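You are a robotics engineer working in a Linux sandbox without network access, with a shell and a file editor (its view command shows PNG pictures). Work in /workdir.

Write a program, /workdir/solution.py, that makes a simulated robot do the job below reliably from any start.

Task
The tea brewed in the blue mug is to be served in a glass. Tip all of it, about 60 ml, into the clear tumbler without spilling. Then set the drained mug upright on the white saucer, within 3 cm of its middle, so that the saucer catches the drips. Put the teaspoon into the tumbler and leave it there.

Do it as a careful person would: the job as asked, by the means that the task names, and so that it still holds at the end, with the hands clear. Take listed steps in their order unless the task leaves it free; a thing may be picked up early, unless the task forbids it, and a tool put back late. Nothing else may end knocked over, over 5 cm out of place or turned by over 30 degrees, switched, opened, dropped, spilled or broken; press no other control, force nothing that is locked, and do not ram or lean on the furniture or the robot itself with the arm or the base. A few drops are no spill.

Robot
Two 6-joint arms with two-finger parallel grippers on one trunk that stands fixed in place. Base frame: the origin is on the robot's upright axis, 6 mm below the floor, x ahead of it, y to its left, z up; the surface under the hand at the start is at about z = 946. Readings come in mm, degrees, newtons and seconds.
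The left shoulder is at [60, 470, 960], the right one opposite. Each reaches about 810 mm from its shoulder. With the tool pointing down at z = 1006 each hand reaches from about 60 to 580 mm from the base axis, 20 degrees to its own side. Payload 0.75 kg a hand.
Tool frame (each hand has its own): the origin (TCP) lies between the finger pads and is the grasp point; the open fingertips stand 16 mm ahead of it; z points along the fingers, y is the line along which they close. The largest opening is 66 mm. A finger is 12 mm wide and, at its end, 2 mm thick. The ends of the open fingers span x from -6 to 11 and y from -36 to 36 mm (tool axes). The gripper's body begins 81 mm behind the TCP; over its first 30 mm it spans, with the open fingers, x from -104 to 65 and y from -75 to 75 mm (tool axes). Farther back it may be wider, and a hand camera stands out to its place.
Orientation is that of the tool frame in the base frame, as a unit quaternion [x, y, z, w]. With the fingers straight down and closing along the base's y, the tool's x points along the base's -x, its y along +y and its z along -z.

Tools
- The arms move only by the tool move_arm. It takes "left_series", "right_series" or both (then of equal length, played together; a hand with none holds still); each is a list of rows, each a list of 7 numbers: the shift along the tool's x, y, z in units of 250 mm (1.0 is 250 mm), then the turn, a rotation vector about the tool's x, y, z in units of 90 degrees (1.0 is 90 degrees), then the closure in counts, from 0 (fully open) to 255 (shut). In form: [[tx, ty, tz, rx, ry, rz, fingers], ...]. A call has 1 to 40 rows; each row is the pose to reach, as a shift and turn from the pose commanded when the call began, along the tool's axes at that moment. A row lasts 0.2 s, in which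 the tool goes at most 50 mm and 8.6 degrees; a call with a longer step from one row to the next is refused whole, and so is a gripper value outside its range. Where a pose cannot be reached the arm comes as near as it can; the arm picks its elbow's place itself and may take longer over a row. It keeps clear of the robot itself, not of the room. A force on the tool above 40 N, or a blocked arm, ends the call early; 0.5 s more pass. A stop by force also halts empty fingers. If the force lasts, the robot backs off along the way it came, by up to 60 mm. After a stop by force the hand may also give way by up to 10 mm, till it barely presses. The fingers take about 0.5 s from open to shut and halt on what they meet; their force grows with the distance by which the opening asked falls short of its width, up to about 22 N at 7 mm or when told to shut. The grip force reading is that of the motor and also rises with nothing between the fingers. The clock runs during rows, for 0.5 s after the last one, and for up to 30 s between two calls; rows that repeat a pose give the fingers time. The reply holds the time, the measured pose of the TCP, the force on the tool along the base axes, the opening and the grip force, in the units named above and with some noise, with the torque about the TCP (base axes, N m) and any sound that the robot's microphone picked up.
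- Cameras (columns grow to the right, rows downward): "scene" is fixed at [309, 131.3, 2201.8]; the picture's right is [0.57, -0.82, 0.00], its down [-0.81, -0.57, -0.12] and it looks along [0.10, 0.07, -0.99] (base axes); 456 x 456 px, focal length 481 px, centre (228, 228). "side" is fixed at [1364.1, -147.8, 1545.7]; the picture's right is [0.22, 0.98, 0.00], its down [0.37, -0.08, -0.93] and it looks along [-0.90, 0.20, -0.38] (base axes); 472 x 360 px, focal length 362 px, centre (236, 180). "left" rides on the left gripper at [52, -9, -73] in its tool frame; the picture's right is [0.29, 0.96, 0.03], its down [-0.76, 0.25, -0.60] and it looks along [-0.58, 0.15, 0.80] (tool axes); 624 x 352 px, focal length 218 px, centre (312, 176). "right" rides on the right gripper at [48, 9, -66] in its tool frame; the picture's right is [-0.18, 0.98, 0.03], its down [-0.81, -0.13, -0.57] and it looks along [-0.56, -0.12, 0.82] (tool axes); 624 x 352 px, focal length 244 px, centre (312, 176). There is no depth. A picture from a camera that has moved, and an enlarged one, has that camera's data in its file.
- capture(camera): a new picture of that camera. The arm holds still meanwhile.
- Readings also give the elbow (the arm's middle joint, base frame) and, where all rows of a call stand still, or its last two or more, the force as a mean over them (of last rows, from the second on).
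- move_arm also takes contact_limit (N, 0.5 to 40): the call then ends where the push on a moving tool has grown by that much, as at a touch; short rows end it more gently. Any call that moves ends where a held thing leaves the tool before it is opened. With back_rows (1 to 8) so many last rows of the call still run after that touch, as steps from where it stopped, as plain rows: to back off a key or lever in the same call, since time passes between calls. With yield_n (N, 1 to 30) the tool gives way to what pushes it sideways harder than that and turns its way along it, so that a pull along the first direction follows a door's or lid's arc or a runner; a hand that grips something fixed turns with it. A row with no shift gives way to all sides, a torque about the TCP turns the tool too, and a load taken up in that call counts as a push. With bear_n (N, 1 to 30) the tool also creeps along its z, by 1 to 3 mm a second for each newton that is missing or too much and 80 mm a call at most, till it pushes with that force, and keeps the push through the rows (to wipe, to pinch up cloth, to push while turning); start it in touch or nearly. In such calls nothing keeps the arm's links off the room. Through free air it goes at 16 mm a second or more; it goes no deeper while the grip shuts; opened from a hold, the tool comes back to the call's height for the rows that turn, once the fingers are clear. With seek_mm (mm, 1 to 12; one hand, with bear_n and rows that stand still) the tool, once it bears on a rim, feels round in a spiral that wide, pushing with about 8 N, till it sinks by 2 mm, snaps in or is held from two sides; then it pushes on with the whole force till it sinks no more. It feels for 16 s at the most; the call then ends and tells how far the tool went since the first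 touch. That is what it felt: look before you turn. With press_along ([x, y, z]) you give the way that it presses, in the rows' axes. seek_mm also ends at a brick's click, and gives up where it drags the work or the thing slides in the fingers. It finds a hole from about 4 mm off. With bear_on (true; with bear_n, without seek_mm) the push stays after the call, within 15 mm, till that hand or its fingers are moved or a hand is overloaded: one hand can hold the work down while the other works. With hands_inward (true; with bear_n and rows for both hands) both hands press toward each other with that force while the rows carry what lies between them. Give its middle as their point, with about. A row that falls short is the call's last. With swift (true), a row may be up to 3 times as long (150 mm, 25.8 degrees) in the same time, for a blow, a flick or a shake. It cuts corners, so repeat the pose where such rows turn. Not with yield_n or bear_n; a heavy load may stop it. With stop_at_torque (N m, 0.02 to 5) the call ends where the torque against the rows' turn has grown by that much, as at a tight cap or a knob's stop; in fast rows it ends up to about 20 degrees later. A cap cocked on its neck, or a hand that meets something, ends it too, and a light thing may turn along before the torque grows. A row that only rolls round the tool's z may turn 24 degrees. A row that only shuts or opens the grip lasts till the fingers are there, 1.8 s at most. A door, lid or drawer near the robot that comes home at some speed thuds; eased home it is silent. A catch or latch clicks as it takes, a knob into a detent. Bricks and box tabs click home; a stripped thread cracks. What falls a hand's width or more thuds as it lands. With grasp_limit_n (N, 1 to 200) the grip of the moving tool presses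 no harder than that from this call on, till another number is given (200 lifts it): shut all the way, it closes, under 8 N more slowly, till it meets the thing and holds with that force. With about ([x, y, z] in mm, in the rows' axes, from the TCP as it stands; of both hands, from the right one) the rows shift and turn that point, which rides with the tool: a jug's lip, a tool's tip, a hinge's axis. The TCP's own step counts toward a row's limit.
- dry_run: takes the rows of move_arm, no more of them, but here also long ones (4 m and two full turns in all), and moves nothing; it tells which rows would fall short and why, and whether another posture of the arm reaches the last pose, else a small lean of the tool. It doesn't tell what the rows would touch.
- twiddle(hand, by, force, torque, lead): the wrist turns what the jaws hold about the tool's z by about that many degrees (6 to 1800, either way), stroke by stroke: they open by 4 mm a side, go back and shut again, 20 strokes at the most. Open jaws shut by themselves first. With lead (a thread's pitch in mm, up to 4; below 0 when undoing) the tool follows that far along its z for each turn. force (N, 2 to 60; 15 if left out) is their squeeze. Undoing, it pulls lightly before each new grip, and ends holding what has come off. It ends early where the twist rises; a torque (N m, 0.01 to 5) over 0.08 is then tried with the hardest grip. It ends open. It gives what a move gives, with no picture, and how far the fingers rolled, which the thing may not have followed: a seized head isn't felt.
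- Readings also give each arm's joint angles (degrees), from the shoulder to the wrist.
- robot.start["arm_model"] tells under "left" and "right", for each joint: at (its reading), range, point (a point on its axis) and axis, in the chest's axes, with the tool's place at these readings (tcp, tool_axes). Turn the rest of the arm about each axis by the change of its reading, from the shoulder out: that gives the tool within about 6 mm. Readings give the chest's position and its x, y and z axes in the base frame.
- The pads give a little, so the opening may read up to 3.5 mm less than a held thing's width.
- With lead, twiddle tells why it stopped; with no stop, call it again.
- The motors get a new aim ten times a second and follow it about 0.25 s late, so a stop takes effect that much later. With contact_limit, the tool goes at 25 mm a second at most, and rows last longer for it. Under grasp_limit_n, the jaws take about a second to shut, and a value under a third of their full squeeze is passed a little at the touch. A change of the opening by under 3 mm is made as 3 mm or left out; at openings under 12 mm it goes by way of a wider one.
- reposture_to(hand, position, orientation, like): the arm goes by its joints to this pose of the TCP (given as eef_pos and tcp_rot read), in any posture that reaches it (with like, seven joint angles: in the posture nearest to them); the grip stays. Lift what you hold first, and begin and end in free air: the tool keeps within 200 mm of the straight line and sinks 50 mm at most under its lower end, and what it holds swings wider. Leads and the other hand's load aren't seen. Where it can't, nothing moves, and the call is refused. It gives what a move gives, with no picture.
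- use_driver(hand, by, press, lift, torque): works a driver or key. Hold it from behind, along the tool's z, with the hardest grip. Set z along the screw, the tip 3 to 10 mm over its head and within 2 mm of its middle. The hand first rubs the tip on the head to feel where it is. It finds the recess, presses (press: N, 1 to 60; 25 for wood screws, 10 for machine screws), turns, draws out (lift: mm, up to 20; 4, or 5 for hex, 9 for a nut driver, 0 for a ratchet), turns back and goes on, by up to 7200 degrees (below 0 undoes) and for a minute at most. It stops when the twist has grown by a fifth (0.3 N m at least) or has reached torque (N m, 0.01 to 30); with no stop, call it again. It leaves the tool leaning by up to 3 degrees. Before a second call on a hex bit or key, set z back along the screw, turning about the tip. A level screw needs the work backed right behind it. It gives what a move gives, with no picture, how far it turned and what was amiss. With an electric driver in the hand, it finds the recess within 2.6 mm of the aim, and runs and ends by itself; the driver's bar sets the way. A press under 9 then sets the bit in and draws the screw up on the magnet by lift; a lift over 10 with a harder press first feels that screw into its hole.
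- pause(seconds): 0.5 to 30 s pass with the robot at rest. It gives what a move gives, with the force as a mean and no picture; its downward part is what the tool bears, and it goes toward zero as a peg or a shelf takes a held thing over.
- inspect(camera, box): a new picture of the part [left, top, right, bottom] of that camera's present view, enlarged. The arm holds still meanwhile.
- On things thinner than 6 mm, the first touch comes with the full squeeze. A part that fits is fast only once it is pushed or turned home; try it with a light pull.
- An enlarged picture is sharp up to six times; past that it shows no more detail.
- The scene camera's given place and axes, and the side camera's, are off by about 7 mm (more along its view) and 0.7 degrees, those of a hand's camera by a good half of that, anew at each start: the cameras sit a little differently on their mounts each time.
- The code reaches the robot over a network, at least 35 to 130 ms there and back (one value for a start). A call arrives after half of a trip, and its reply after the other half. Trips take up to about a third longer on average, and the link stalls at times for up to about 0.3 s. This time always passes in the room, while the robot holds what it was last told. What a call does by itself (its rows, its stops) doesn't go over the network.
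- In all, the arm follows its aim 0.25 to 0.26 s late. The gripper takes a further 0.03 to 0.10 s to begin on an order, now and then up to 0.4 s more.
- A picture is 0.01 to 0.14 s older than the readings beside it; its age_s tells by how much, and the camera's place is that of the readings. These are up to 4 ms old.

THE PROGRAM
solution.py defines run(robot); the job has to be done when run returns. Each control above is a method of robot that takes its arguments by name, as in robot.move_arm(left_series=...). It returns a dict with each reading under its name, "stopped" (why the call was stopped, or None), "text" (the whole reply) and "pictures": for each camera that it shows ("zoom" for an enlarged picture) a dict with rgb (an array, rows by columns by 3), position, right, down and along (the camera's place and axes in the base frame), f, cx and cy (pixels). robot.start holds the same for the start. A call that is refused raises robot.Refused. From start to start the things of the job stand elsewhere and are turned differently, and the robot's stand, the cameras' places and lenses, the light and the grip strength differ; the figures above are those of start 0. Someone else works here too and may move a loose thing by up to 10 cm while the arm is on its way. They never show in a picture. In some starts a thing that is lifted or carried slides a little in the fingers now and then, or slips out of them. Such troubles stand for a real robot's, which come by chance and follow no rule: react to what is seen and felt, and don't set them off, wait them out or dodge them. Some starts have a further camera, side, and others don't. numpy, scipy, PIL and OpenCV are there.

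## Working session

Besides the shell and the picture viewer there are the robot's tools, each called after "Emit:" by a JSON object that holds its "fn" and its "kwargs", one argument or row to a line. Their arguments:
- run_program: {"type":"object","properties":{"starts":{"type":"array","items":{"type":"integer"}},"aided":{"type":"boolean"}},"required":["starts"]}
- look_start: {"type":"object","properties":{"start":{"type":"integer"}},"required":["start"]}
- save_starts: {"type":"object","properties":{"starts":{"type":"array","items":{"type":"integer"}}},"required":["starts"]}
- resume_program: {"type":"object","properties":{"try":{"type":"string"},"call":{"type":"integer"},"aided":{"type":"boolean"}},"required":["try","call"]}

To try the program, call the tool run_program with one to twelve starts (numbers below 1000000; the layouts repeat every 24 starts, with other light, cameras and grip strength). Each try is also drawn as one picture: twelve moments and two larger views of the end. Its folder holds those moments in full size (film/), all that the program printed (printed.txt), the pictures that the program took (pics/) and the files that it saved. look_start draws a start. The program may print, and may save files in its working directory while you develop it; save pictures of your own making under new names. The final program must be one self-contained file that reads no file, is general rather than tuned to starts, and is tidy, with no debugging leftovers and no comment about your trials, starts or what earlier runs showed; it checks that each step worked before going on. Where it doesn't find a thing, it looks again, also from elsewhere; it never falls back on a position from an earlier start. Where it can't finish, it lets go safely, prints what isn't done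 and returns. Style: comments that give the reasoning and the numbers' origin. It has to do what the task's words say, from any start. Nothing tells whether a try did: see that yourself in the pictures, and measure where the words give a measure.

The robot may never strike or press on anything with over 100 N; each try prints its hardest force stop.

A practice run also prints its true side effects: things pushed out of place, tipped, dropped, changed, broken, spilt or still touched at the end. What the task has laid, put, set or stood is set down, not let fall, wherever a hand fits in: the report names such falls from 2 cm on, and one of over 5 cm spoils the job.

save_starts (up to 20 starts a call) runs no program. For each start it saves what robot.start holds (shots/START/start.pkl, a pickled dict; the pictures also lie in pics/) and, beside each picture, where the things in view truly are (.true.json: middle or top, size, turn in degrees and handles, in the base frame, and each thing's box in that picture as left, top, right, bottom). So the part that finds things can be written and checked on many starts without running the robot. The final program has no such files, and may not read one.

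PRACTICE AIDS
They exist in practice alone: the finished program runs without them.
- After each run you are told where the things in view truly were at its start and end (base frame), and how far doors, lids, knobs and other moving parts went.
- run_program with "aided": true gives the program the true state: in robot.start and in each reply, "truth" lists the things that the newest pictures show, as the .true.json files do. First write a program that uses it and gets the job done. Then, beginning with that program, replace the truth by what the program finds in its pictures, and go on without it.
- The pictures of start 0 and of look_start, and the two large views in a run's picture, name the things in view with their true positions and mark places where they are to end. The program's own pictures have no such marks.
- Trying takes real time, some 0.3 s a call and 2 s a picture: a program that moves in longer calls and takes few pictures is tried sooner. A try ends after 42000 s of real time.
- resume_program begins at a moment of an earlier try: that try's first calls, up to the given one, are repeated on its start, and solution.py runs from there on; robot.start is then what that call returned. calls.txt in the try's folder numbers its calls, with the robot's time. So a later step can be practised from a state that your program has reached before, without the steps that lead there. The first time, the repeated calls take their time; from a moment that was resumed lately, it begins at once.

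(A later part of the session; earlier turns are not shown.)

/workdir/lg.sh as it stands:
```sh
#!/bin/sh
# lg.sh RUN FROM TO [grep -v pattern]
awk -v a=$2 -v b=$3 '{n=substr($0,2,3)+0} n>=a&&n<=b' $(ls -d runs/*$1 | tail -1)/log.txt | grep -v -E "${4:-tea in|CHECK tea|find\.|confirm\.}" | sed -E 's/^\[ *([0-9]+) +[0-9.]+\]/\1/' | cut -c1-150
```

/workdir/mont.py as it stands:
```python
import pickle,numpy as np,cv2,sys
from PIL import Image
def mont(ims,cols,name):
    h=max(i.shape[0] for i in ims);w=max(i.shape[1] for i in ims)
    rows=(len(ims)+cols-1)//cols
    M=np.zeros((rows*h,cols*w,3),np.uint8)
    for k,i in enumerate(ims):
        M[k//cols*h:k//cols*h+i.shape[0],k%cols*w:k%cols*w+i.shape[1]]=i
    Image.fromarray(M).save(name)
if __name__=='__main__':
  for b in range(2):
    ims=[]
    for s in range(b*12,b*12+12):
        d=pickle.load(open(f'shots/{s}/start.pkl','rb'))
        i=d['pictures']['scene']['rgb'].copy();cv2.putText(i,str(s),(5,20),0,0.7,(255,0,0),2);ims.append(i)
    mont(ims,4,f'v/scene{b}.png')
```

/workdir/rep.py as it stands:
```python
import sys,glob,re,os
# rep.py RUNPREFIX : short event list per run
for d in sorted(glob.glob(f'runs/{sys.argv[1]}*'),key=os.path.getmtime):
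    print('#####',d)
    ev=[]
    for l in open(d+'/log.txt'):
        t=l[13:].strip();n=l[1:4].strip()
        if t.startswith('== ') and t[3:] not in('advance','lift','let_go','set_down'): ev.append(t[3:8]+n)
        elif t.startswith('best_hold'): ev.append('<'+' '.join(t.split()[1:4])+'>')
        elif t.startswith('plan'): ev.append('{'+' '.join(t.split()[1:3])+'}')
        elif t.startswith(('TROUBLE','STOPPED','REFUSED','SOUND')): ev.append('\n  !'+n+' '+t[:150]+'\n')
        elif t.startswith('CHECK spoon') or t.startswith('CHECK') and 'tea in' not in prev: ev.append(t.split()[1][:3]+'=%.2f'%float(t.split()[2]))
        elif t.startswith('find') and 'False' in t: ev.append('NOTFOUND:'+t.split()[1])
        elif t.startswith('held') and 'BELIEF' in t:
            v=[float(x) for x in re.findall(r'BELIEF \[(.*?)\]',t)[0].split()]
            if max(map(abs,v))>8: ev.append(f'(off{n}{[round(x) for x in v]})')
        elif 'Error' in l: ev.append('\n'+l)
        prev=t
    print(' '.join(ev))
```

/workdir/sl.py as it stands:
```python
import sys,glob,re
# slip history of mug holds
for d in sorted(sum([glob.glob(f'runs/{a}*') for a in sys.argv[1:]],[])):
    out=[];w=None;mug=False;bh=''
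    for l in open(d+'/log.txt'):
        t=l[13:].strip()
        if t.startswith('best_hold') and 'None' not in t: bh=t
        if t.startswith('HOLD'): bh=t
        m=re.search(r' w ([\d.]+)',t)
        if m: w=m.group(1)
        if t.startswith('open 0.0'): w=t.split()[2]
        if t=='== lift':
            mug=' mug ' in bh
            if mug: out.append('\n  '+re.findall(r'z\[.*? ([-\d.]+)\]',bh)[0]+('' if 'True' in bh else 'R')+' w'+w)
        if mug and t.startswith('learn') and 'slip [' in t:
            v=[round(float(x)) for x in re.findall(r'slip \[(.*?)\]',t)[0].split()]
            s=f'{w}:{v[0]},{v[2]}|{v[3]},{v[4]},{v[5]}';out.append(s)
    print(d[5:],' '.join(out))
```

```bash
cd /workdir && python3 rep.py 026 && python3 sl.py 026
```

```text
##### runs/026_start11
surve0 <3.92 left 1> <4.16 left 1> take6 (off26[11, -3, -1]) (off27[11, -3, -2]) {0.52 1.0} pour30 tea=0.27 {0.57 0.5} stand46 surve66 <2.75 left 1> take72 
  !79 TROUBLE in confirm the spoon is no longer where it was
 surve83 <2.49 left 1> take89 {1.8 1.0} put_i119 surve135 spo=0.57 leave140
##### runs/026_start14
surve0 <0.74 left 1> take6 {1.19 1.0} pour29 tea=0.34 {1.02 0.0} stand45 surve64 <1.1 left 1> take70 {0.89 1.0} put_i100 surve116 spo=0.60 leave121
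##### runs/026_start15
surve0 <2.91 left 1> take6 (off26[13, 0, -1]) (off27[12, 1, -1]) {2.11 1.0} pour30 tea=0.31 {0.74 0.5} stand46 surve66 <3.48 left 1> <1.53 left 1> take72 
  !83 TROUBLE in confirm the spoon is no longer where it was
 surve87 <3.49 left 1> <1.56 left 1> take93 {3.16 1.0} {1.48 1.0} (off124[-4, 7, 12]) put_i124 (off125[-3, 7, 12]) (off127[-3, 3, 10]) (off129[-3, 2, 9]) (off131[-3, 2, 9]) (off133[0, 2, 9]) surve140 spo=0.63 leave145
##### runs/026_start1
surve0 <inf None> <2.52 right 1> take6 {inf 1.0} {4.81 0.5} put_a27 surve42 <2.15 left 1> take48 (off68[12, 10, -4]) (off69[3, 6, -9]) {3.63 1.0} {2.52 0.0} (off71[3, 0, -8]) pour71 (off73[0, 1, -8]) tea=0.23 {1.69 0.0} stand87 surve105 <1.86 left 1> take111 {0.91 1.0} put_i141 surve157 spo=0.60 leave162
##### runs/026_start0
surve0 <inf None> <2.88 left 1> take6 (off26[21, 8, -13]) {0.97 1.0} put_a27 surve43 <0.82 left 1> take49 {1.58 1.0} pour72 tea=0.34 {2.86 0.0} stand88 surve107 <2.68 left 1> take113 {1.43 1.0} put_i143 surve159 spo=0.60 leave164
##### runs/026_start10
surve0 <1.45 right 1> take6 (off26[10, 0, 1]) {3.12 1.0} {2.74 0.0} pour29 tea=0.22 {2.76 0.5} stand45 surve65 <inf None> <1.99 left 1> take71 {inf 1.0} {1.18 1.0} put_a98 surve114 <1.13 right 1> take120 {0.95 1.0} put_i150 surve166 spo=0.60 leave171
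##### runs/026_start12
surve0 <inf None> <7.09 right 1> take6 (off26[14, -2, 0]) {inf 1.0} {6.71 0.5} put_a27 surve43 <3.85 left 1> <6.77 right 1> take49 (off69[21, -5, -1]) (off70[8, 0, -3]) {3.39 1.0} {4.97 0.5} (off72[9, 0, 2]) pour72 (off73[9, 0, 2]) (off76[6, 2, 8]) (off83[3, 5, 9]) tea=0.37 {4.29 1.0} {1.29 0.5} stand88 surve109 <4.41 left 1> <2.85 left 1> take115 {4.28 1.0} {3.25 1.0} put_i144 surve160 spo=0.60 leave165
##### runs/026_start13
surve0 <1.4 right 1> take6 (off26[12, -1, 2]) {3.21 1.0} {2.36 0.0} pour29 tea=0.32 {1.95 0.5} stand45 surve65 <inf None> <5.53 left 1> take71 
  !82 TROUBLE in confirm the spoon is no longer where it was
 surve86 <inf None> <8.72 left 1> take92 {inf 1.0} {6.14 1.0} put_a119 surve135 <4.18 right 1> <3.99 right 1> take141 {2.89 1.0} put_i171 surve187 spo=0.53 leave192
##### runs/026_start2
surve0 <5.31 right 1> <4.78 right 1> take6 (off28[12, 6, 0]) (off29[12, 6, 1]) (off30[4, 8, -3]) {1.71 1.0} (off32[11, -5, 0]) pour32 (off33[11, -5, 0]) tea=0.29 {0.48 1.0} stand48 surve68 <5.56 left 1> <1.39 left 1> take74 
  !88 TROUBLE in take the left hand does not see the spoon where it should be
 surve92 <7.59 left 1> <1.36 left 1> take98 {inf 1.0} {1.24 1.0} put_a125 surve141 <1.83 left 1> take147 {0.92 1.0} put_i178 surve194 spo=0.63 leave199
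##### runs/026_start5
surve0 <1.66 right 1> take6 (off26[11, 1, 0]) {1.81 1.0} pour29 tea=0.31 {1.51 0.0} stand45 surve65 <11.64 left 1> <1.6 left 1> take71 {38.33 1.0} {1.24 1.0} put_a99 surve116 <1.9 left 1> take122 {0.97 1.0} 
  !152 STOPPED move_arm stopped in row 11 (left hand): the held thing left the tool; the commanded pose is now the measured one
 
  !153 TROUBLE in carry the left arm stopped in row 11 (left hand): the held thing left the tool; the commanded pose is now the measured one
 recov153 surve157 <1.64 left 1> take163 {1.2 1.0} put_i194 surve210 spo=0.60 leave215
##### runs/026_start9
surve0 <16.02 right -1> <7.61 right 1> take6 (off28[12, 4, -1]) (off29[15, 6, 0]) {14.25 1.0} {6.68 0.5} put_a30 surve48 <3.45 left 1> <6.77 left 1> take54 (off74[10, -1, 1]) {3.02 1.0} {2.78 0.0} pour77 tea=0.24 {2.73 0.5} stand93 surve113 <3.17 left 1> <1.24 left 1> take119 {3.16 1.0} {1.23 1.0} put_i149 surve165 spo=0.57 leave170
##### runs/026_start6
surve0 <1.02 right 1> take6 (off26[12, 3, 0]) {3.35 1.0} {3.91 0.0} pour29 tea=0.30 {4.65 0.0} {4.4 0.0} stand45 surve64 <3.26 right 1> <1.29 right 1> take70 
  !81 TROUBLE in take the right hand does not see the spoon where it should be
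 surve85 <4.5 right 1> <1.67 right 1> take91 {3.66 1.0} {1.53 1.0} (off122[-8, 1, 5]) put_i122 (off125[-10, 1, 4]) (off127[-11, 2, 4]) (off129[-11, 1, 4]) (off131[-10, 0, 6]) surve138 spo=0.55 leave143
026_start0 
  -0.77R w9.2 6.0:0,0|-6,-11,-3 5.8:0,0|-7,-12,-4 
  -0.46 w8.1 8.1:-1,1|-3,6,1 7.3:0,1|-2,11,-1 7.3:0,2|-1,11,-2 7.3:0,2|-1,11,-1 6.8:0,2|1,16,-2 6.8:1,2|2,16,-2 6.8:1,2|2,16,-2
026_start1 
  -0.54 w10.0 9.0:-1,1|-4,8,-7 9.0:-1,2|-7,3,-5 
  -0.46 w9.6 9.2:-1,2|0,13,-3 9.2:-1,4|-2,6,-2 7.8:-2,4|4,13,0 7.6:-2,4|5,13,0 7.6:-2,4|5,13,0
026_start10 
  -0.46 w8.0 7.4:-1,1|-7,9,-5 7.4:-1,2|-7,9,-6 7.4:-1,2|-9,10,-6 7.4:-1,2|-9,10,-6 7.4:-1,4|-10,10,-7 7.4:-1,3|-10,10,-7 7.3:-1,3|-10,10,-7
026_start11 
  -0.46 w9.2 8.9:-1,2|0,2,-2 8.9:-1,2|-1,2,-2 8.9:-1,3|-1,1,-2 8.9:-1,3|-1,2,-1 8.1:-1,4|0,6,-3 8.1:0,4|0,8,-4 8.1:-1,4|0,8,-4
026_start12 
  -0.54 w9.0 8.7:-2,2|-3,5,-2 8.7:-2,3|-4,6,-3 
  -0.54 w11.6 9.3:-2,4|3,8,-9 9.3:-2,5|1,11,-10 9.3:-2,6|0,10,-10 9.3:-2,6|-1,10,-10 9.0:-3,6|-2,11,-10 9.0:-4,8|-3,11,-9 9.0:-4,8|-3,11,-9
026_start13 
  -0.46 w8.8 8.2:-1,2|-5,8,-6 8.2:-1,3|-6,8,-6 8.2:-1,3|-6,9,-7 8.2:-1,4|-6,9,-7 7.5:-1,4|-7,10,-7 6.6:-1,4|-5,12,-7 6.6:-1,3|-4,11,-6
026_start14 
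  -0.46 w8.0 8.0:0,0|-2,5,1 8.0:0,0|-2,5,2 8.0:0,0|-2,6,1 8.0:0,0|-2,6,1 7.6:0,0|0,7,2 7.6:0,1|-2,8,1 7.6:0,0|0,8,1
026_start15 
  -0.46 w9.4 8.6:0,2|-6,7,-4 8.6:0,2|-7,8,-5 8.6:-1,2|-8,8,-5 8.6:-1,2|-8,8,-5 7.4:-1,6|3,9,-2 7.0:-1,4|4,16,-2 7.0:-1,4|4,18,-2
026_start2 
  -0.54 w9.4 9.4:-1,1|5,7,-1 9.4:-2,2|4,3,2 9.0:-2,2|3,4,2 9.0:-2,2|2,4,2 8.6:-2,2|4,5,2 8.6:-2,2|4,5,2 8.6:-3,2|4,5,2
026_start5 
  -0.46 w9.2 8.3:-1,2|-6,5,-5 8.1:-1,3|-5,6,-6 8.1:-1,2|-5,7,-7 8.1:-1,2|-5,8,-7 7.1:-2,3|-6,7,-5 6.7:-4,4|-3,9,-6 6.7:-3,3|-2,10,-6
026_start6 
  -0.46 w8.0 7.2:-1,2|6,19,-2 7.2:-1,2|5,19,-2 7.2:-1,3|3,19,-2 7.2:0,3|3,19,-2 6.4:0,3|5,21,-4 6.0:-1,3|5,23,-5 6.0:-1,3|5,24,-5
026_start9 
  -0.54 w9.2 8.1:-1,2|4,6,-2 8.1:-2,2|4,9,-4 
  -0.46 w8.1 8.1:0,2|-2,4,0 8.1:-1,2|-2,4,-1 8.1:-1,2|-2,4,-1 7.8:-2,3|1,8,0 7.0:-1,3|3,8,0 7.0:-2,3|2,8,0 7.0:-2,3|2,8,0
```

Emit:
{"fn": "run_program", "kwargs": {
  "starts": [17,18,19,21,22,23,27,44],
  "aided": true
}}

```text
start 17: the program ran to its end; ended at 209 s after 188 calls; force stops 0; side effects: none; picture: runs/027_start17/film.png
truly, at the start (base frame, mm): blue mug middle [706.0, 288.0, 989.0], turned -72.0 degrees; tumbler middle [547.0, 444.0, 987.0], turned 8.0 degrees; saucer middle [441.0, 61.0, 951.0], turned 118.0 degrees; teaspoon middle [388.0, 432.0, 948.0], turned -63.0 degrees
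truly, at the end (base frame, mm): blue mug middle [437.0, 43.0, 995.0], turned -101.0 degrees; tumbler middle [547.0, 444.0, 987.0], turned 8.0 degrees; saucer middle [441.0, 61.0, 951.0], turned 118.0 degrees; teaspoon middle [555.0, 455.0, 1009.0], turned -133.0 degrees
truly, parts that move: near cable flap turns from 0 (shut) to 100 (open) degrees: -0 at the start, -0 to -0 on the way, -0 at the end; far cable flap turns from 0 (shut) to 100 (open) degrees: -0 at the start, -0 to -0 on the way, -0 at the end
Trouble: the spoon is no longer where it was
Done.
clock 208.8 calls 188

start 18: the program ran to its end; ended at 156 s after 125 calls; force stops 0; side effects: none; picture: runs/027_start18/film.png
truly, at the start (base frame, mm): blue mug middle [670.0, 111.0, 994.0], turned -97.0 degrees; tumbler middle [603.0, 386.0, 992.0], turned 102.0 degrees; saucer middle [412.0, 142.0, 956.0], turned -95.0 degrees; teaspoon middle [602.0, 484.0, 953.0], turned 32.0 degrees; bamboo trivet middle [494.0, -260.0, 951.0], turned -50.0 degrees
truly, at the end (base frame, mm): blue mug middle [392.0, 146.0, 1000.0], turned -175.0 degrees; tumbler middle [603.0, 386.0, 992.0], turned 102.0 degrees; saucer middle [412.0, 142.0, 956.0], turned -95.0 degrees; teaspoon middle [610.0, 372.0, 1015.0], turned 152.0 degrees; bamboo trivet middle [494.0, -260.0, 951.0], turned -50.0 degrees
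truly, parts that move: near cable flap turns from 0 (shut) to 100 (open) degrees: -0 at the start, -0 to -0 on the way, -0 at the end; far cable flap turns from 0 (shut) to 100 (open) degrees: -0 at the start, -0 to -0 on the way, -0 at the end
Done.
clock 154.9 calls 125

start 19: the program ran to its end; ended at 271 s after 221 calls; force stops 0; side effects: none; picture: runs/027_start19/film.png
truly, at the start (base frame, mm): blue mug middle [648.0, -266.0, 997.0], turned -79.0 degrees; tumbler middle [616.0, -145.0, 995.0], turned 137.0 degrees; saucer middle [402.0, -190.0, 959.0], turned -166.0 degrees; teaspoon middle [450.0, 116.0, 956.0], turned 72.0 degrees; bamboo trivet middle [459.0, -552.0, 953.0], turned -93.0 degrees
truly, at the end (base frame, mm): blue mug middle [416.0, -204.0, 1003.0], turned -48.0 degrees; tumbler middle [616.0, -145.0, 995.0], turned 137.0 degrees; saucer middle [402.0, -190.0, 959.0], turned -166.0 degrees; teaspoon middle [629.0, -142.0, 1017.0], turned 177.0 degrees; bamboo trivet middle [459.0, -552.0, 953.0], turned -93.0 degrees
truly, parts that move: near cable flap turns from 0 (shut) to 100 (open) degrees: -0 at the start, -0 to -0 on the way, -0 at the end; far cable flap turns from 0 (shut) to 100 (open) degrees: -0 at the start, -0 to -0 on the way, -0 at the end
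Trouble: the spoon is no longer where it was
Trouble: the left hand does not see the spoon where it should be
Trouble: the left hand does not see the spoon where it should be
Done.
clock 269.8 calls 221

start 21: the program ran to its end; ended at 211 s after 168 calls; force stops 0; side effects: none; picture: runs/027_start21/film.png
truly, at the start (base frame, mm): blue mug middle [615.0, -35.0, 991.0], turned -105.0 degrees; tumbler middle [576.0, 109.0, 990.0], turned -109.0 degrees; saucer middle [347.0, -61.0, 954.0], turned -17.0 degrees; teaspoon middle [587.0, 258.0, 951.0], turned 22.0 degrees; bamboo trivet middle [411.0, -423.0, 948.0], turned -124.0 degrees; milk jug middle [664.0, 551.0, 994.0], turned 117.0 degrees
truly, at the end (base frame, mm): blue mug middle [328.0, -60.0, 997.0], turned 161.0 degrees; tumbler middle [576.0, 109.0, 990.0], turned -109.0 degrees; saucer middle [347.0, -61.0, 954.0], turned -17.0 degrees; teaspoon middle [588.0, 103.0, 1011.0], turned 146.0 degrees; bamboo trivet middle [411.0, -423.0, 948.0], turned -124.0 degrees
truly, parts that move: near cable flap turns from 0 (shut) to 100 (open) degrees: -0 at the start, -0 to -0 on the way, -0 at the end; far cable flap turns from 0 (shut) to 100 (open) degrees: -0 at the start, -0 to -0 on the way, -0 at the end
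Done.
clock 210.1 calls 168

start 22: the program ran to its end; ended at 213 s after 173 calls; force stops 0; side effects: none; picture: runs/027_start22/film.png
truly, at the start (base frame, mm): blue mug middle [636.0, -425.0, 993.0], turned -95.0 degrees; tumbler middle [446.0, -96.0, 991.0], turned -149.0 degrees; saucer middle [405.0, -470.0, 955.0], turned -147.0 degrees; teaspoon middle [342.0, -77.0, 952.0], turned -124.0 degrees; bamboo trivet middle [469.0, -697.0, 949.0], turned -98.0 degrees; milk jug middle [621.0, 315.0, 995.0], turned 136.0 degrees
truly, at the end (base frame, mm): blue mug middle [418.0, -483.0, 999.0], turned -48.0 degrees; tumbler middle [446.0, -96.0, 991.0], turned -149.0 degrees; saucer middle [405.0, -470.0, 955.0], turned -147.0 degrees; teaspoon middle [448.0, -83.0, 1013.0], turned -104.0 degrees; bamboo trivet middle [469.0, -697.0, 949.0], turned -98.0 degrees; milk jug middle [621.0, 315.0, 995.0], turned 136.0 degrees
truly, parts that move: near cable flap turns from 0 (shut) to 100 (open) degrees: -0 at the start, -0 to -0 on the way, -0 at the end; far cable flap turns from 0 (shut) to 100 (open) degrees: -0 at the start, -0 to -0 on the way, -0 at the end
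Done.
clock 212.4 calls 173

start 23: the program ran to its end; ended at 227 s after 188 calls; force stops 0; side effects: none; picture: runs/027_start23/film.png
truly, at the start (base frame, mm): blue mug middle [617.0, -306.0, 996.0], turned -85.0 degrees; tumbler middle [666.0, -161.0, 995.0], turned -111.0 degrees; saucer middle [381.0, -297.0, 959.0], turned 127.0 degrees; teaspoon middle [512.0, 163.0, 956.0], turned -45.0 degrees; bamboo trivet middle [405.0, -647.0, 953.0], turned -99.0 degrees
truly, at the end (base frame, mm): blue mug middle [379.0, -312.0, 1002.0], turned -125.0 degrees; tumbler middle [666.0, -161.0, 995.0], turned -111.0 degrees; saucer middle [381.0, -297.0, 959.0], turned 127.0 degrees; teaspoon middle [675.0, -152.0, 1016.0], turned -133.0 degrees; bamboo trivet middle [405.0, -647.0, 953.0], turned -99.0 degrees
truly, parts that move: near cable flap turns from 0 (shut) to 100 (open) degrees: -0 at the start, -0 to -0 on the way, -0 at the end; far cable flap turns from 0 (shut) to 100 (open) degrees: -0 at the start, -0 to -0 on the way, -0 at the end
Trouble: the spoon is no longer where it was
Done.
clock 226.7 calls 188

start 27: the program ran to its end; ended at 226 s after 204 calls; force stops 0; side effects: none; picture: runs/027_start27/film.png
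truly, at the start (base frame, mm): blue mug middle [598.0, 223.0, 993.0], turned -79.0 degrees; tumbler middle [585.0, 419.0, 992.0], turned 170.0 degrees; saucer middle [442.0, 167.0, 956.0], turned 92.0 degrees; teaspoon middle [569.0, 626.0, 953.0], turned 167.0 degrees; bamboo trivet middle [529.0, -150.0, 950.0], turned -40.0 degrees
truly, at the end (base frame, mm): blue mug middle [442.0, 152.0, 999.0], turned -90.0 degrees; tumbler middle [585.0, 419.0, 992.0], turned 170.0 degrees; saucer middle [442.0, 167.0, 956.0], turned 92.0 degrees; teaspoon middle [594.0, 428.0, 1013.0], turned -133.0 degrees; bamboo trivet middle [529.0, -150.0, 950.0], turned -40.0 degrees
truly, parts that move: near cable flap turns from 0 (shut) to 100 (open) degrees: -0 at the start, -0 to -0 on the way, -0 at the end; far cable flap turns from 0 (shut) to 100 (open) degrees: -0 at the start, -0 to -0 on the way, -0 at the end
Done.
clock 225.0 calls 204

start 44: the program ran to its end; ended at 228 s after 177 calls; force stops 0; side effects: none; picture: runs/027_start44/film.png
truly, at the start (base frame, mm): blue mug middle [710.0, -170.0, 996.0], turned -91.0 degrees; tumbler middle [586.0, 66.0, 995.0], turned 12.0 degrees; saucer middle [538.0, -181.0, 959.0], turned 162.0 degrees; teaspoon middle [445.0, 119.0, 956.0], turned -15.0 degrees; bamboo trivet middle [470.0, -477.0, 953.0], turned -100.0 degrees; milk jug middle [614.0, 542.0, 999.0], turned 76.0 degrees; sugar bowl lid middle [723.0, 479.0, 1025.0], turned -138.0 degrees
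truly, at the end (base frame, mm): blue mug middle [696.0, 356.0, 996.0], turned -146.0 degrees; tumbler middle [586.0, 66.0, 995.0], turned 12.0 degrees; saucer middle [538.0, -181.0, 959.0], turned 162.0 degrees; teaspoon middle [445.0, 119.0, 956.0], turned -15.0 degrees; bamboo trivet middle [470.0, -477.0, 953.0], turned -100.0 degrees; milk jug middle [614.0, 542.0, 999.0], turned 76.0 degrees; sugar bowl lid middle [723.0, 479.0, 1025.0], turned -138.0 degrees
truly, parts that move: near cable flap turns from 0 (shut) to 100 (open) degrees: -0 at the start, -0 to -0 on the way, -0 at the end; far cable flap turns from 0 (shut) to 100 (open) degrees: -0 at the start, -0 to -0 on the way, -0 at the end
Trouble: the left arm cannot go that way
Trouble: there is no way on with the mug
Trouble: there is no way on with the mug
Trouble: there is no way on with the mug
Trouble: there is no way on with the mug
Trouble: there is no way on with the mug
Trouble: there is no way on with the mug
Not done: set the mug on the saucer; put the spoon into the tumbler
clock 228.1 calls 177
```

```bash
cd /workdir && python3 rep.py 027 && python3 sl.py 027
```

```text
##### runs/027_start18
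surve0 <11.58 left 1> <12.45 left 1> take6 (off26[10, -6, -1]) (off27[10, -5, -2]) {3.54 1.0} {2.04 0.0} (off30[-6, -14, -3]) pour30 (off31[-6, -13, -3]) tea=0.20 {1.98 0.5} stand46 surve66 <2.75 left 1> take72 {1.31 1.0} put_i104 (off113[-8, 0, 2]) surve120 spo=0.50 leave125
##### runs/027_start22
surve0 <1.29 right 1> take6 (off26[12, 3, 0]) {0.93 1.0} pour29 tea=0.30 {0.76 0.5} stand45 surve67 <7.19 left 1> <1.41 right 1> take73 {inf 1.0} {1.29 1.0} put_a101 surve116 <1.83 right 1> take122 {0.9 1.0} put_i152 surve168 spo=0.60 leave173
##### runs/027_start17
surve0 <2.75 left 1> take6 (off28[8, -1, -7]) (off29[9, 2, -6]) (off30[10, 4, -1]) {7.95 1.0} {1.74 0.0} put_a30 (off31[10, 0, -2]) surve47 <0.7 left 1> take53 {0.71 1.0} pour77 (off84[-3, 4, -9]) (off85[-3, 4, -9]) (off88[-4, 0, -15]) tea=0.30 {0.94 0.0} stand93 surve113 <1.06 left 1> take119 
  !126 TROUBLE in confirm the spoon is no longer where it was
 surve130 <1.23 left 1> take136 {0.89 1.0} (off167[-4, 2, -8]) put_i167 (off168[-4, 2, -9]) (off170[-4, 2, -9]) (off172[-4, 1, -8]) (off174[-4, 1, -8]) surve183 spo=0.67 leave188
##### runs/027_start23
surve0 <1.62 right 1> take6 (off26[10, 4, 2]) {3.79 1.0} {2.35 0.5} pour29 tea=0.41 {1.82 0.5} stand45 surve65 <inf None> <8.33 left 1> take71 
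  !78 TROUBLE in confirm the spoon is no longer where it was
 surve82 <inf None> <8.97 left 1> take88 {inf 1.0} {9.44 1.0} put_a115 surve131 <4.3 right 1> <7.56 right 1> take137 {3.45 1.0} {10.37 1.0} put_i167 surve183 spo=0.60 leave188
##### runs/027_start27
surve0 <2.29 left 1> take6 (off26[19, 5, -4]) (off27[6, 6, -8]) {0.75 1.0} pour29 (off33[0, 1, -8]) tea=0.42 {0.35 1.0} stand45 surve65 <4.71 left 1> <1.32 left 1> take71 {7.77 1.0} {1.27 1.0} put_a99 surve114 NOTFOUND:spoon NOTFOUND:spoon <1.11 left 1> take155 {0.9 1.0} put_i183 surve199 spo=0.67 leave204
##### runs/027_start21
surve0 <inf None> <2.7 right 1> take6 (off28[11, 0, 2]) {inf 1.0} {2.04 0.5} put_a29 surve47 <1.08 left 1> take53 (off73[20, 5, -1]) {2.66 1.0} (off76[7, -11, 8]) pour76 (off77[6, -11, 8]) (off78[5, -2, 9]) (off80[7, 2, 12]) tea=0.19 {3.01 0.0} {3.58 0.0} stand92 surve111 <1.98 left 1> take117 {1.28 1.0} put_i147 surve163 spo=0.53 leave168
##### runs/027_start19
surve0 <1.14 right 1> take6 {3.3 1.0} {1.77 0.0} pour29 tea=0.33 {2.66 0.0} stand45 surve63 <7.74 right 1> <3.62 left 1> take69 
  !76 TROUBLE in confirm the spoon is no longer where it was
 surve80 <inf None> <4.24 left 1> take86 
  !97 TROUBLE in take the left hand does not see the spoon where it should be
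 surve101 <inf None> <5.15 left 1> take107 
  !114 TROUBLE in take the left hand does not see the spoon where it should be
 surve118 <inf None> <5.19 left 1> take124 (off151[-2, 8, -12]) {inf 1.0} {2.72 1.0} put_a151 (off152[-3, 17, -20]) surve164 <4.29 right 1> <2.67 right 1> take170 {3.8 1.0} {10.36 1.0} put_i200 surve216 spo=0.63 leave221
##### runs/027_start44
surve0 <12.56 right 1> <8.02 right 1> take6 (off26[10, 0, 0]) (off27[14, 2, 1]) {inf 1.0} {7.06 1.0} put_a28 surve46 <3.55 left 1> <7.37 left 1> take52 {3.47 1.0} {7.97 0.0} pour75 
  !87 TROUBLE in carry the left arm cannot go that way
 recov87 surve88 NOTFOUND:glass NOTFOUND:spoon {3.79 1.0} {10.94 0.0} pour108 tea=0.22 {inf 0.0} {inf 0.0} put_a122 
  !122 TROUBLE in put_aside there is no way on with the mug
 recov122 surve123 NOTFOUND:spoon {inf 0.0} {inf 0.0} put_a137 
  !137 TROUBLE in put_aside there is no way on with the mug
 recov137 surve138 {inf 0.0} {inf 0.0} put_a142 
  !142 TROUBLE in put_aside there is no way on with the mug
 recov142 surve143 {inf 0.0} {inf 0.0} put_a147 
  !147 TROUBLE in put_aside there is no way on with the mug
 recov147 surve148 {inf 0.0} {inf 0.0} put_a152 
  !152 TROUBLE in put_aside there is no way on with the mug
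 recov152 surve153 {inf 0.0} {inf 0.0} put_a157 
  !157 TROUBLE in put_aside there is no way on with the mug
 recov157 surve158 leave162 {5.05 0.0} put_a162
027_start17 
  -0.46 w8.3 8.1:0,0|-4,6,-1 8.1:0,2|-9,9,-3 
  -0.46 w7.6 7.6:0,0|0,3,2 7.6:1,0|0,4,2 7.6:0,-1|-2,5,2 7.6:0,-1|-2,6,2 7.4:0,-1|-1,6,1 7.4:1,-1|-1,5,0 7.4:1,-1|-1,5,0
027_start18 
  -0.46 w9.7 8.7:-1,2|-5,8,-4 8.7:-2,3|-6,9,-5 8.7:-1,4|-7,8,-6 8.7:0,4|-9,8,-6 8.4:0,5|-6,12,-7 8.4:0,5|-6,13,-7 8.4:0,5|-6,13,-7
027_start19 
  -0.46 w8.3 7.6:0,1|1,7,1 7.6:-1,2|0,8,0 7.6:-1,2|0,8,0 7.6:-1,2|-1,9,0 6.8:0,2|0,14,0 6.8:0,2|0,15,-1 6.8:-1,2|1,15,0
027_start21 
  -0.54 w9.4 8.3:-1,2|2,7,-3 8.3:-1,3|1,9,-4 
  -0.46 w9.9 9.4:-1,4|1,5,-6 9.0:0,8|9,14,-6 9.0:-3,7|8,15,-5 9.0:-3,7|8,16,-5 8.7:-3,8|8,16,-5 8.7:-4,9|7,17,-6 8.7:-4,10|6,17,-6
027_start22 
  -0.54 w9.5 7.5:-1,2|8,6,-3 7.0:-1,2|5,12,-3 7.0:-1,2|5,13,-2 7.0:-1,2|5,14,-2 7.0:-1,2|5,14,-2 7.0:-1,3|5,14,-2 7.0:-1,3|5,14,-2
027_start23 
  -0.54 w9.4 7.1:-1,2|6,14,-1 6.9:-2,2|5,15,-2 6.9:-1,2|3,16,-3 6.9:-1,3|2,17,-3 6.9:0,3|1,18,-4 6.9:0,3|1,19,-4 6.9:0,3|1,19,-4
027_start27 
  -0.62 w11.0 9.1:-2,2|1,14,-9 9.1:-2,4|2,11,-9 9.1:-2,5|1,9,-8 9.1:-2,5|0,8,-7 8.7:-2,6|1,10,-8 8.7:-2,6|2,8,-8 8.7:-2,7|2,8,-9
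027_start44 
  -0.62 w10.0 8.4:-1,2|3,6,-4 8.4:-1,2|3,10,-5 
  -0.46 w8.0 8.0:0,1|0,6,1 8.0:0,1|-3,8,0 7.2:1,-1|-6,13,-2 7.2:1,-2|-7,15,-3 6.8:1,0|-9,17,-4 6.8:1,0|-10,18,-5 6.8:1,0|-10,18,-5 6.8:1,0|-10,18,-5 6.8:1,1|-10,18,-5
```

View /workdir/runs/027_start44/film.png

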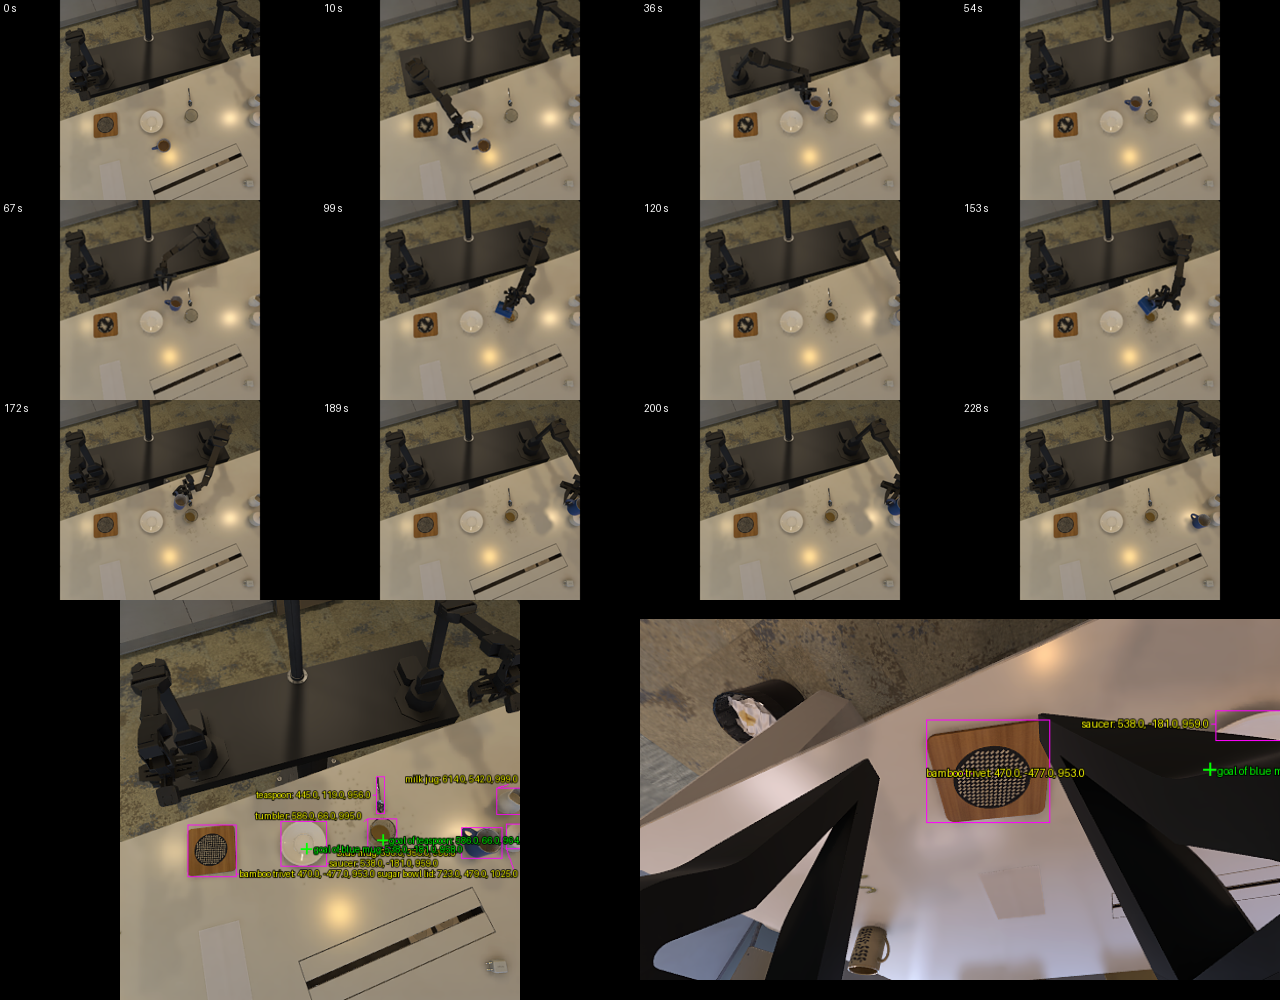

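```bash
cd /workdir && ./lg.sh 027_start44 72 124; ls runs/027_start44 | grep '^p'
```

```text
72    TRUTH blue mug [453, 3, 1042] -114 5 [990, 1095] [[432, -47, 1049]]
72  move l 7 at [419 -48 1029] off [0.4 -2.3 0.2 -1.3 -0.2 0.5] q [-67 33 67 66 50 -61] w 8.0 
72   held mug [409.3 -48.1 1040.2] tilt 1.3 yaw -116.8 TRUE-BELIEF [6.7 -3.4 -0.2]
73   fit 29 lift.sight_mug v1.00 s0.91 blue [1.2 -1.3 4.2 1.7 -0.9 0.6]
73   learn left d [1.0 -0.3 -0.7 0.6 0 0.1] res [0.8 -0.5 2.6 0.2 0 0.7] slip [-0.2 0 0.7 -0.5 5.9 1.2] sc 6.1
73   held mug [411.8 -49.9 1040.0] tilt 5.2 yaw -114.9 TRUE-BELIEF [4.1 -1.6 0]
73 plan 3.47 1.0 (1, '[519 1 1121]')
73 plan 7.97 0.0 (1, '[420 240 940]')
75    TRUTH blue mug [504, -31, 1054] -128 2 [1005, 1103] [[471, -73, 1062]]
75  move l 4 at [460 -78 1042] off [-0.6 2.1 12.9 -2.0 -0.3 0.9] q [-60 34 66 69 29 -58] w 8.0 
75   held mug [451.6 -76.3 1052.8] tilt 2.0 yaw -129.1 TRUE-BELIEF [3.3 -1.2 0.2]
75 == pour
76    TRUTH blue mug [502, -32, 1049] -125 1 [1001, 1098] [[472, -76, 1058]]
76  move l 2 at [460 -81 1038] off [-0.7 -0.9 8.9 -1.7 -0.2 0.4] q [-60 35 65 68 28 -57] w 8.0 
76   held mug [451.6 -79.3 1048.8] tilt 1.7 yaw -129.7 TRUE-BELIEF [4.3 -1.2 0.2]
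77   fit 31 pour.sight_mug v1.00 s0.92 blue [1.4 -1.2 4.0 2.2 0.3 0.2]
77   learn left d [0.1 0.4 0.4 0 -0.1 -0.1] res [0.2 0 0.9 0 0.4 1.2] slip [-0.4 0 0.6 -2.6 8.1 -0.2] sc 5.5
77   held mug [451.8 -79.5 1049.6] tilt 1.4 yaw -126.6 TRUE-BELIEF [4.2 -0.9 -0.6]
78    TRUTH blue mug [492, -27, 1049] -112 6 [996, 1102] [[473, -76, 1059]]
79    TRUTH blue mug [514, -5, 1084] -111 47 [1002, 1165] [[505, -37, 1126]]
79  move l 17 at [488 -49 1106] off [0.6 -1.0 -8.2 0 0.4 0.0] q [-49 27 67 -9 12 -17] w 7.2 
79   held mug [485.7 -40.8 1117.4] tilt 45.2 yaw -129.6 TRUE-BELIEF [3.3 -0.7 -0.4]
80   fit 33 pour.sight_mug v1.00 s0.64 blue [-0.7 -0.3 0 0.1 -0.4 0.5]
80   learn left d [-1.5 3.1 4.7 -1.0 -0.3 0.4] res [-1.5 1.3 -3.1 0.9 2.3 -1.3] slip [0.7 -0.4 -1.4 -6.5 13.4 -2.5] sc 6.2
80   held mug [483.0 -37.3 1122.7] tilt 46.5 yaw -121.6 TRUE-BELIEF [6.0 -4.2 -5.7]
81    TRUTH blue mug [514, -6, 1084] -111 47 [1002, 1165] [[505, -38, 1126]]
82    TRUTH blue mug [530, -3, 1089] -118 55 [1011, 1168] [[519, -26, 1137]]
82  move l 4 at [503 -36 1122] off [1.0 -0.3 -6.6 0 -0.4 0.2] q [-45 27 71 -88 9 55] w 7.2 
82   held mug [499.2 -24.3 1132.0] tilt 54.8 yaw -130.3 TRUE-BELIEF [3.8 -6.2 -4.0]
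83   fit 35 pour.sight_mug v1.00 s0.66 blue [-0.2 -0.6 -2.2 -0.3 0.6 -0.8]
83   learn left d [-1.4 -1.0 -0.5 0.1 0 -0.3] res [-0.3 0.1 -0.6 0.6 0.9 -0.3] slip [0.7 -0.5 -1.9 -6.8 15.4 -3.4] sc 5.6
83   held mug [498.0 -25.1 1131.8] tilt 55.3 yaw -128.3 TRUE-BELIEF [5.0 -5.4 -3.8]
84    TRUTH blue mug [530, -4, 1089] -118 55 [1011, 1168] [[519, -26, 1138]]
85    TRUTH blue mug [552, 21, 1112] -44 90 [1051, 1174] [[560, 24, 1166]]
86    TRUTH blue mug [568, 43, 1127] 37 110 [1054, 1201] [[588, 60, 1174]]
86  move l 63 at [568 47 1166] off [-1.3 1.5 -1.5 0.2 -0.6 0.4] q [-33 27 74 -132 27 44] w 6.8 
86   held mug [568.1 62.4 1166.3] tilt 111.4 yaw 51.2 TRUE-BELIEF [3.9 -6.9 -1.3]
87  move l 32 at [569 47 1166] off [105.3 128.5 137.2 -85.8 71.2 0.0] q [-33 27 74 -132 27 44] w 6.8 
87 TROUBLE in carry the left arm cannot go that way
87 == recover
88    TRUTH blue mug [569, 44, 1127] 39 110 [1054, 1199] [[588, 61, 1174]]
88  move l 1 at [569 47 1166] off [0.5 0.7 -0.2 -0.1 -0.6 0.3] q [-33 27 74 -133 27 46] w 6.8 
88   held mug [568.6 63.3 1166.1] tilt 111.2 yaw 52.7 TRUE-BELIEF [3.4 -6.7 -1.1]
88 == survey
89    TRUTH blue mug [569, 44, 1126] 39 110 [1053, 1199] [[588, 61, 1174]]
90 find saucer ('[517.5 -185.6 940.0]', '0.0', 'above', '1.3')
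93 find glass False
96 find spoon False
97    TRUTH blue mug [727, 462, 1147] 83 110 [1076, 1219] [[729, 488, 1195]]
97  move l 30 at [720 475 1186] off [-1.3 0.9 5.8 0.5 -1.1 0.1] q [6 26 72 -132 26 45] w 6.8 
98  move r 13 at [243 -625 1177] off [-0.3 -0.5 -3.1 0.5 0.5 0.2] q [-38 -16 83 1 115 6] w 65.6 
103 find glass ('[570 61.5 940.0]', '0.0', 'above', '-1.6')
104 find spoon ('[427.8 116.3 940.0]', '-15.9', 'above', '6.9')
105  swing r at [298 -470 1159] off [-2.8 -0.9 1.7 0.1 0 -0.4] q [0 -16 87 2 111 3]
105 == advance
105 plan 3.79 1.0 (2, '[496 34 1121]')
105 plan 10.94 0.0 (1, '[500 200 940]')
107    TRUTH blue mug [460, 91, 1053] -164 15 [988, 1117] [[411, 78, 1073]]
108    TRUTH blue mug [466, 25, 1036] -170 1 [988, 1084] [[414, 15, 1044]]
108  move l 38 at [399 8 1028] off [-0.7 0 -0.7 -0.9 0.4 0.2] q [-38 22 94 -94 47 133] w 6.8 
108   held mug [393.2 17.6 1039.2] tilt 1.0 yaw -174.8 TRUE-BELIEF [4.8 -7.2 -4.2]
108 == pour
109    TRUTH blue mug [467, 24, 1036] -170 1 [987, 1084] [[414, 14, 1043]]
109  move l 1 at [399 7 1028] off [-0.7 -0.9 -1.3 -0.8 0.3 0.3] q [-38 22 94 -93 47 133] w 6.8 
109   held mug [393.2 16.7 1038.6] tilt 0.8 yaw -174.7 TRUE-BELIEF [4.7 -7.2 -4.6]
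110   fit 47 pour.sight_mug v0.97 s0.94 blue [0.3 -1.0 0.8 1.1 0.3 0.3]
110   learn left d [1.6 -1.3 -0.6 0 0.1 0.4] res [0.3 -0.3 0.8 -0.1 -0.1 1.2] slip [1.1 -0.3 -0.5 -8.6 17.4 -4.4] sc 7.0
110   held mug [394.9 13.6 1037.5] tilt 0.7 yaw -171.7 TRUE-BELIEF [3.0 -4.1 -3.5]
112    TRUTH blue mug [492, 35, 1085] -178 44 [1006, 1164] [[457, 36, 1127]]
112  move l 17 at [438 23 1113] off [-0.3 0.1 -2.7 -0.3 -0.3 -0.1] q [-31 27 81 -102 66 92] w 6.8 
112   held mug [440.6 34.8 1121.1] tilt 44.8 yaw 178.9 TRUE-BELIEF [0.3 -3.3 -3.1]
113   fit 49 pour.sight_mug v0.98 s0.84 blue [-1.3 -0.9 -0.1 -0.7 -0.6 -1.5]
113   learn left d [-0.1 -0.4 -1.4 0.4 0 -0.1] res [0 0 -0.2 0.3 0.1 0.5] slip [1.1 -0.3 -0.2 -9.8 18.1 -4.9] sc 6.3
113   held mug [440.5 34.0 1120.0] tilt 44.6 yaw -178.9 TRUE-BELIEF [0.5 -2.5 -2.0]
115    TRUTH blue mug [503, 39, 1098] 176 54 [1017, 1179] [[476, 43, 1145]]
115  move l 4 at [456 30 1130] off [-0.3 0.2 0.8 0 -0.3 -0.1] q [-30 29 77 -106 69 83] w 6.8 
115   held mug [459.7 41.7 1137.4] tilt 54.7 yaw 174.9 TRUE-BELIEF [0.3 -3.2 -1.4]
116   fit 51 pour.sight_mug v0.95 s0.78 blue [-1.2 -0.5 -0.4 -1.3 -0.5 -1.0]
116   learn left d [-0.1 -0.1 -0.4 0.1 0 0] res [-0.2 0.2 -0.8 0.1 0 0.1] slip [1.2 -0.2 -0.2 -10 18.2 -5.0] sc 5.7
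116   held mug [459.5 41.6 1136.9] tilt 54.7 yaw 175.2 TRUE-BELIEF [0.4 -3.1 -0.9]
117    TRUTH blue mug [503, 39, 1099] 176 54 [1017, 1180] [[476, 43, 1145]]
118    TRUTH blue mug [531, 50, 1119] 111 90 [1053, 1186] [[533, 66, 1171]]
119    TRUTH blue mug [555, 59, 1131] 58 110 [1053, 1209] [[574, 80, 1177]]
119  move l 62 at [553 66 1169] off [-2.6 -0.3 1.5 0.3 -1.1 0] q [-26 36 68 -127 63 38] w 6.8 
119   held mug [559.3 78.3 1167.2] tilt 110.9 yaw 57.0 TRUE-BELIEF [-1.4 -2.9 0.8]
121    TRUTH blue mug [467, 24, 1034] -174 1 [986, 1083] [[414, 19, 1043]]
121  move l 32 at [400 9 1025] off [1.0 0 -4.7 -0.1 1.4 0.0] q [-37 24 91 -91 53 132] w 6.8 
121   held mug [395.1 17.5 1035.4] tilt 1.4 yaw -175.0 TRUE-BELIEF [2.8 -3.0 -1.4]
122   fit 53 pour.sight_mug v0.95 s0.92 blue [0.9 -0.6 3.2 -0.5 -0.1 -2.2]
122   learn left d [-0.2 -0.6 0.6 -0.1 0 -0.1] res [0.6 -0.5 2.0 -0.1 0 0.1] slip [0.9 -0.2 0 -9.9 17.9 -4.9] sc 6.1
122   held mug [394.9 16.6 1036.2] tilt 1.4 yaw -175.2 TRUE-BELIEF [3.0 -2.2 -2.2]
122 == advance
122 plan inf 0.0 None
122 plan inf 0.0 None
122 == put_aside
122 TROUBLE in put_aside there is no way on with the mug
122 == recover
123    TRUTH blue mug [468, 23, 1039] -174 1 [990, 1087] [[415, 18, 1047]]
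123  move l 1 at [401 7 1030] off [1.1 -0.9 -1.0 -0.2 0.2 0.2] q [-37 24 91 -91 53 131] w 6.8 
123   held mug [396.0 15.7 1040.7] tilt 1.6 yaw -175.1 TRUE-BELIEF [2.9 -2.3 -2.7]
123 == survey
p028.pkl
p073.pkl
p105.pkl
p122.pkl
p137.pkl
p142.pkl
p147.pkl
p152.pkl
p157.pkl
p162.pkl
pics
printed.txt
```

```bash
cd /workdir && cat devv.py | head -50; nproc
```

```text
import pickle,glob,json,time,sys
from mont import mont
def load(*parts):
    g={};exec(compile(''.join(open(f).read() for p in parts for f in glob.glob(f'src/p{p}_*.py')),'cat','exec'),g);return g
def overlay(view,outline,pose,k=1,col=(255,0,0),im=None):
    import cv2,numpy as np
    if im is None:
        im=(255*(view.rgb/255.)**.75).astype('u1');im[view.hidden>0,1]+=30;im=cv2.resize(im,None,fx=k,fy=k,interpolation=cv2.INTER_CUBIC)
    for u,v in view.trace(outline,pose)[1]:
        if abs(u)<3000 and abs(v)<3000: cv2.circle(im,(int(round((u+.5)*k-.5)),int(round((v+.5)*k-.5))),1,col,-1)
    return im
NM={'mug':'blue mug','glass':'tumbler','saucer':'saucer','spoon':'teaspoon'}
def truth(s): return {t['name']:t for t in json.load(open(f'shots/{s}/pics/000_scene.true.json'))['things']}
def tpose(g,T,n):
    import numpy as np
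    t=T[NM[n]];c=np.array(t['centre']);c[2]=t['foot_top_z'][0]
    if n=='mug': c-=19*g['heading'](t['yaw'])
    return g['standing'](c,t['yaw'])
def pic(path):
    import cv2
    d=json.load(open(path[:-4]+'.json'));d['rgb']=cv2.imread(path)[...,::-1].copy();return d
2
```

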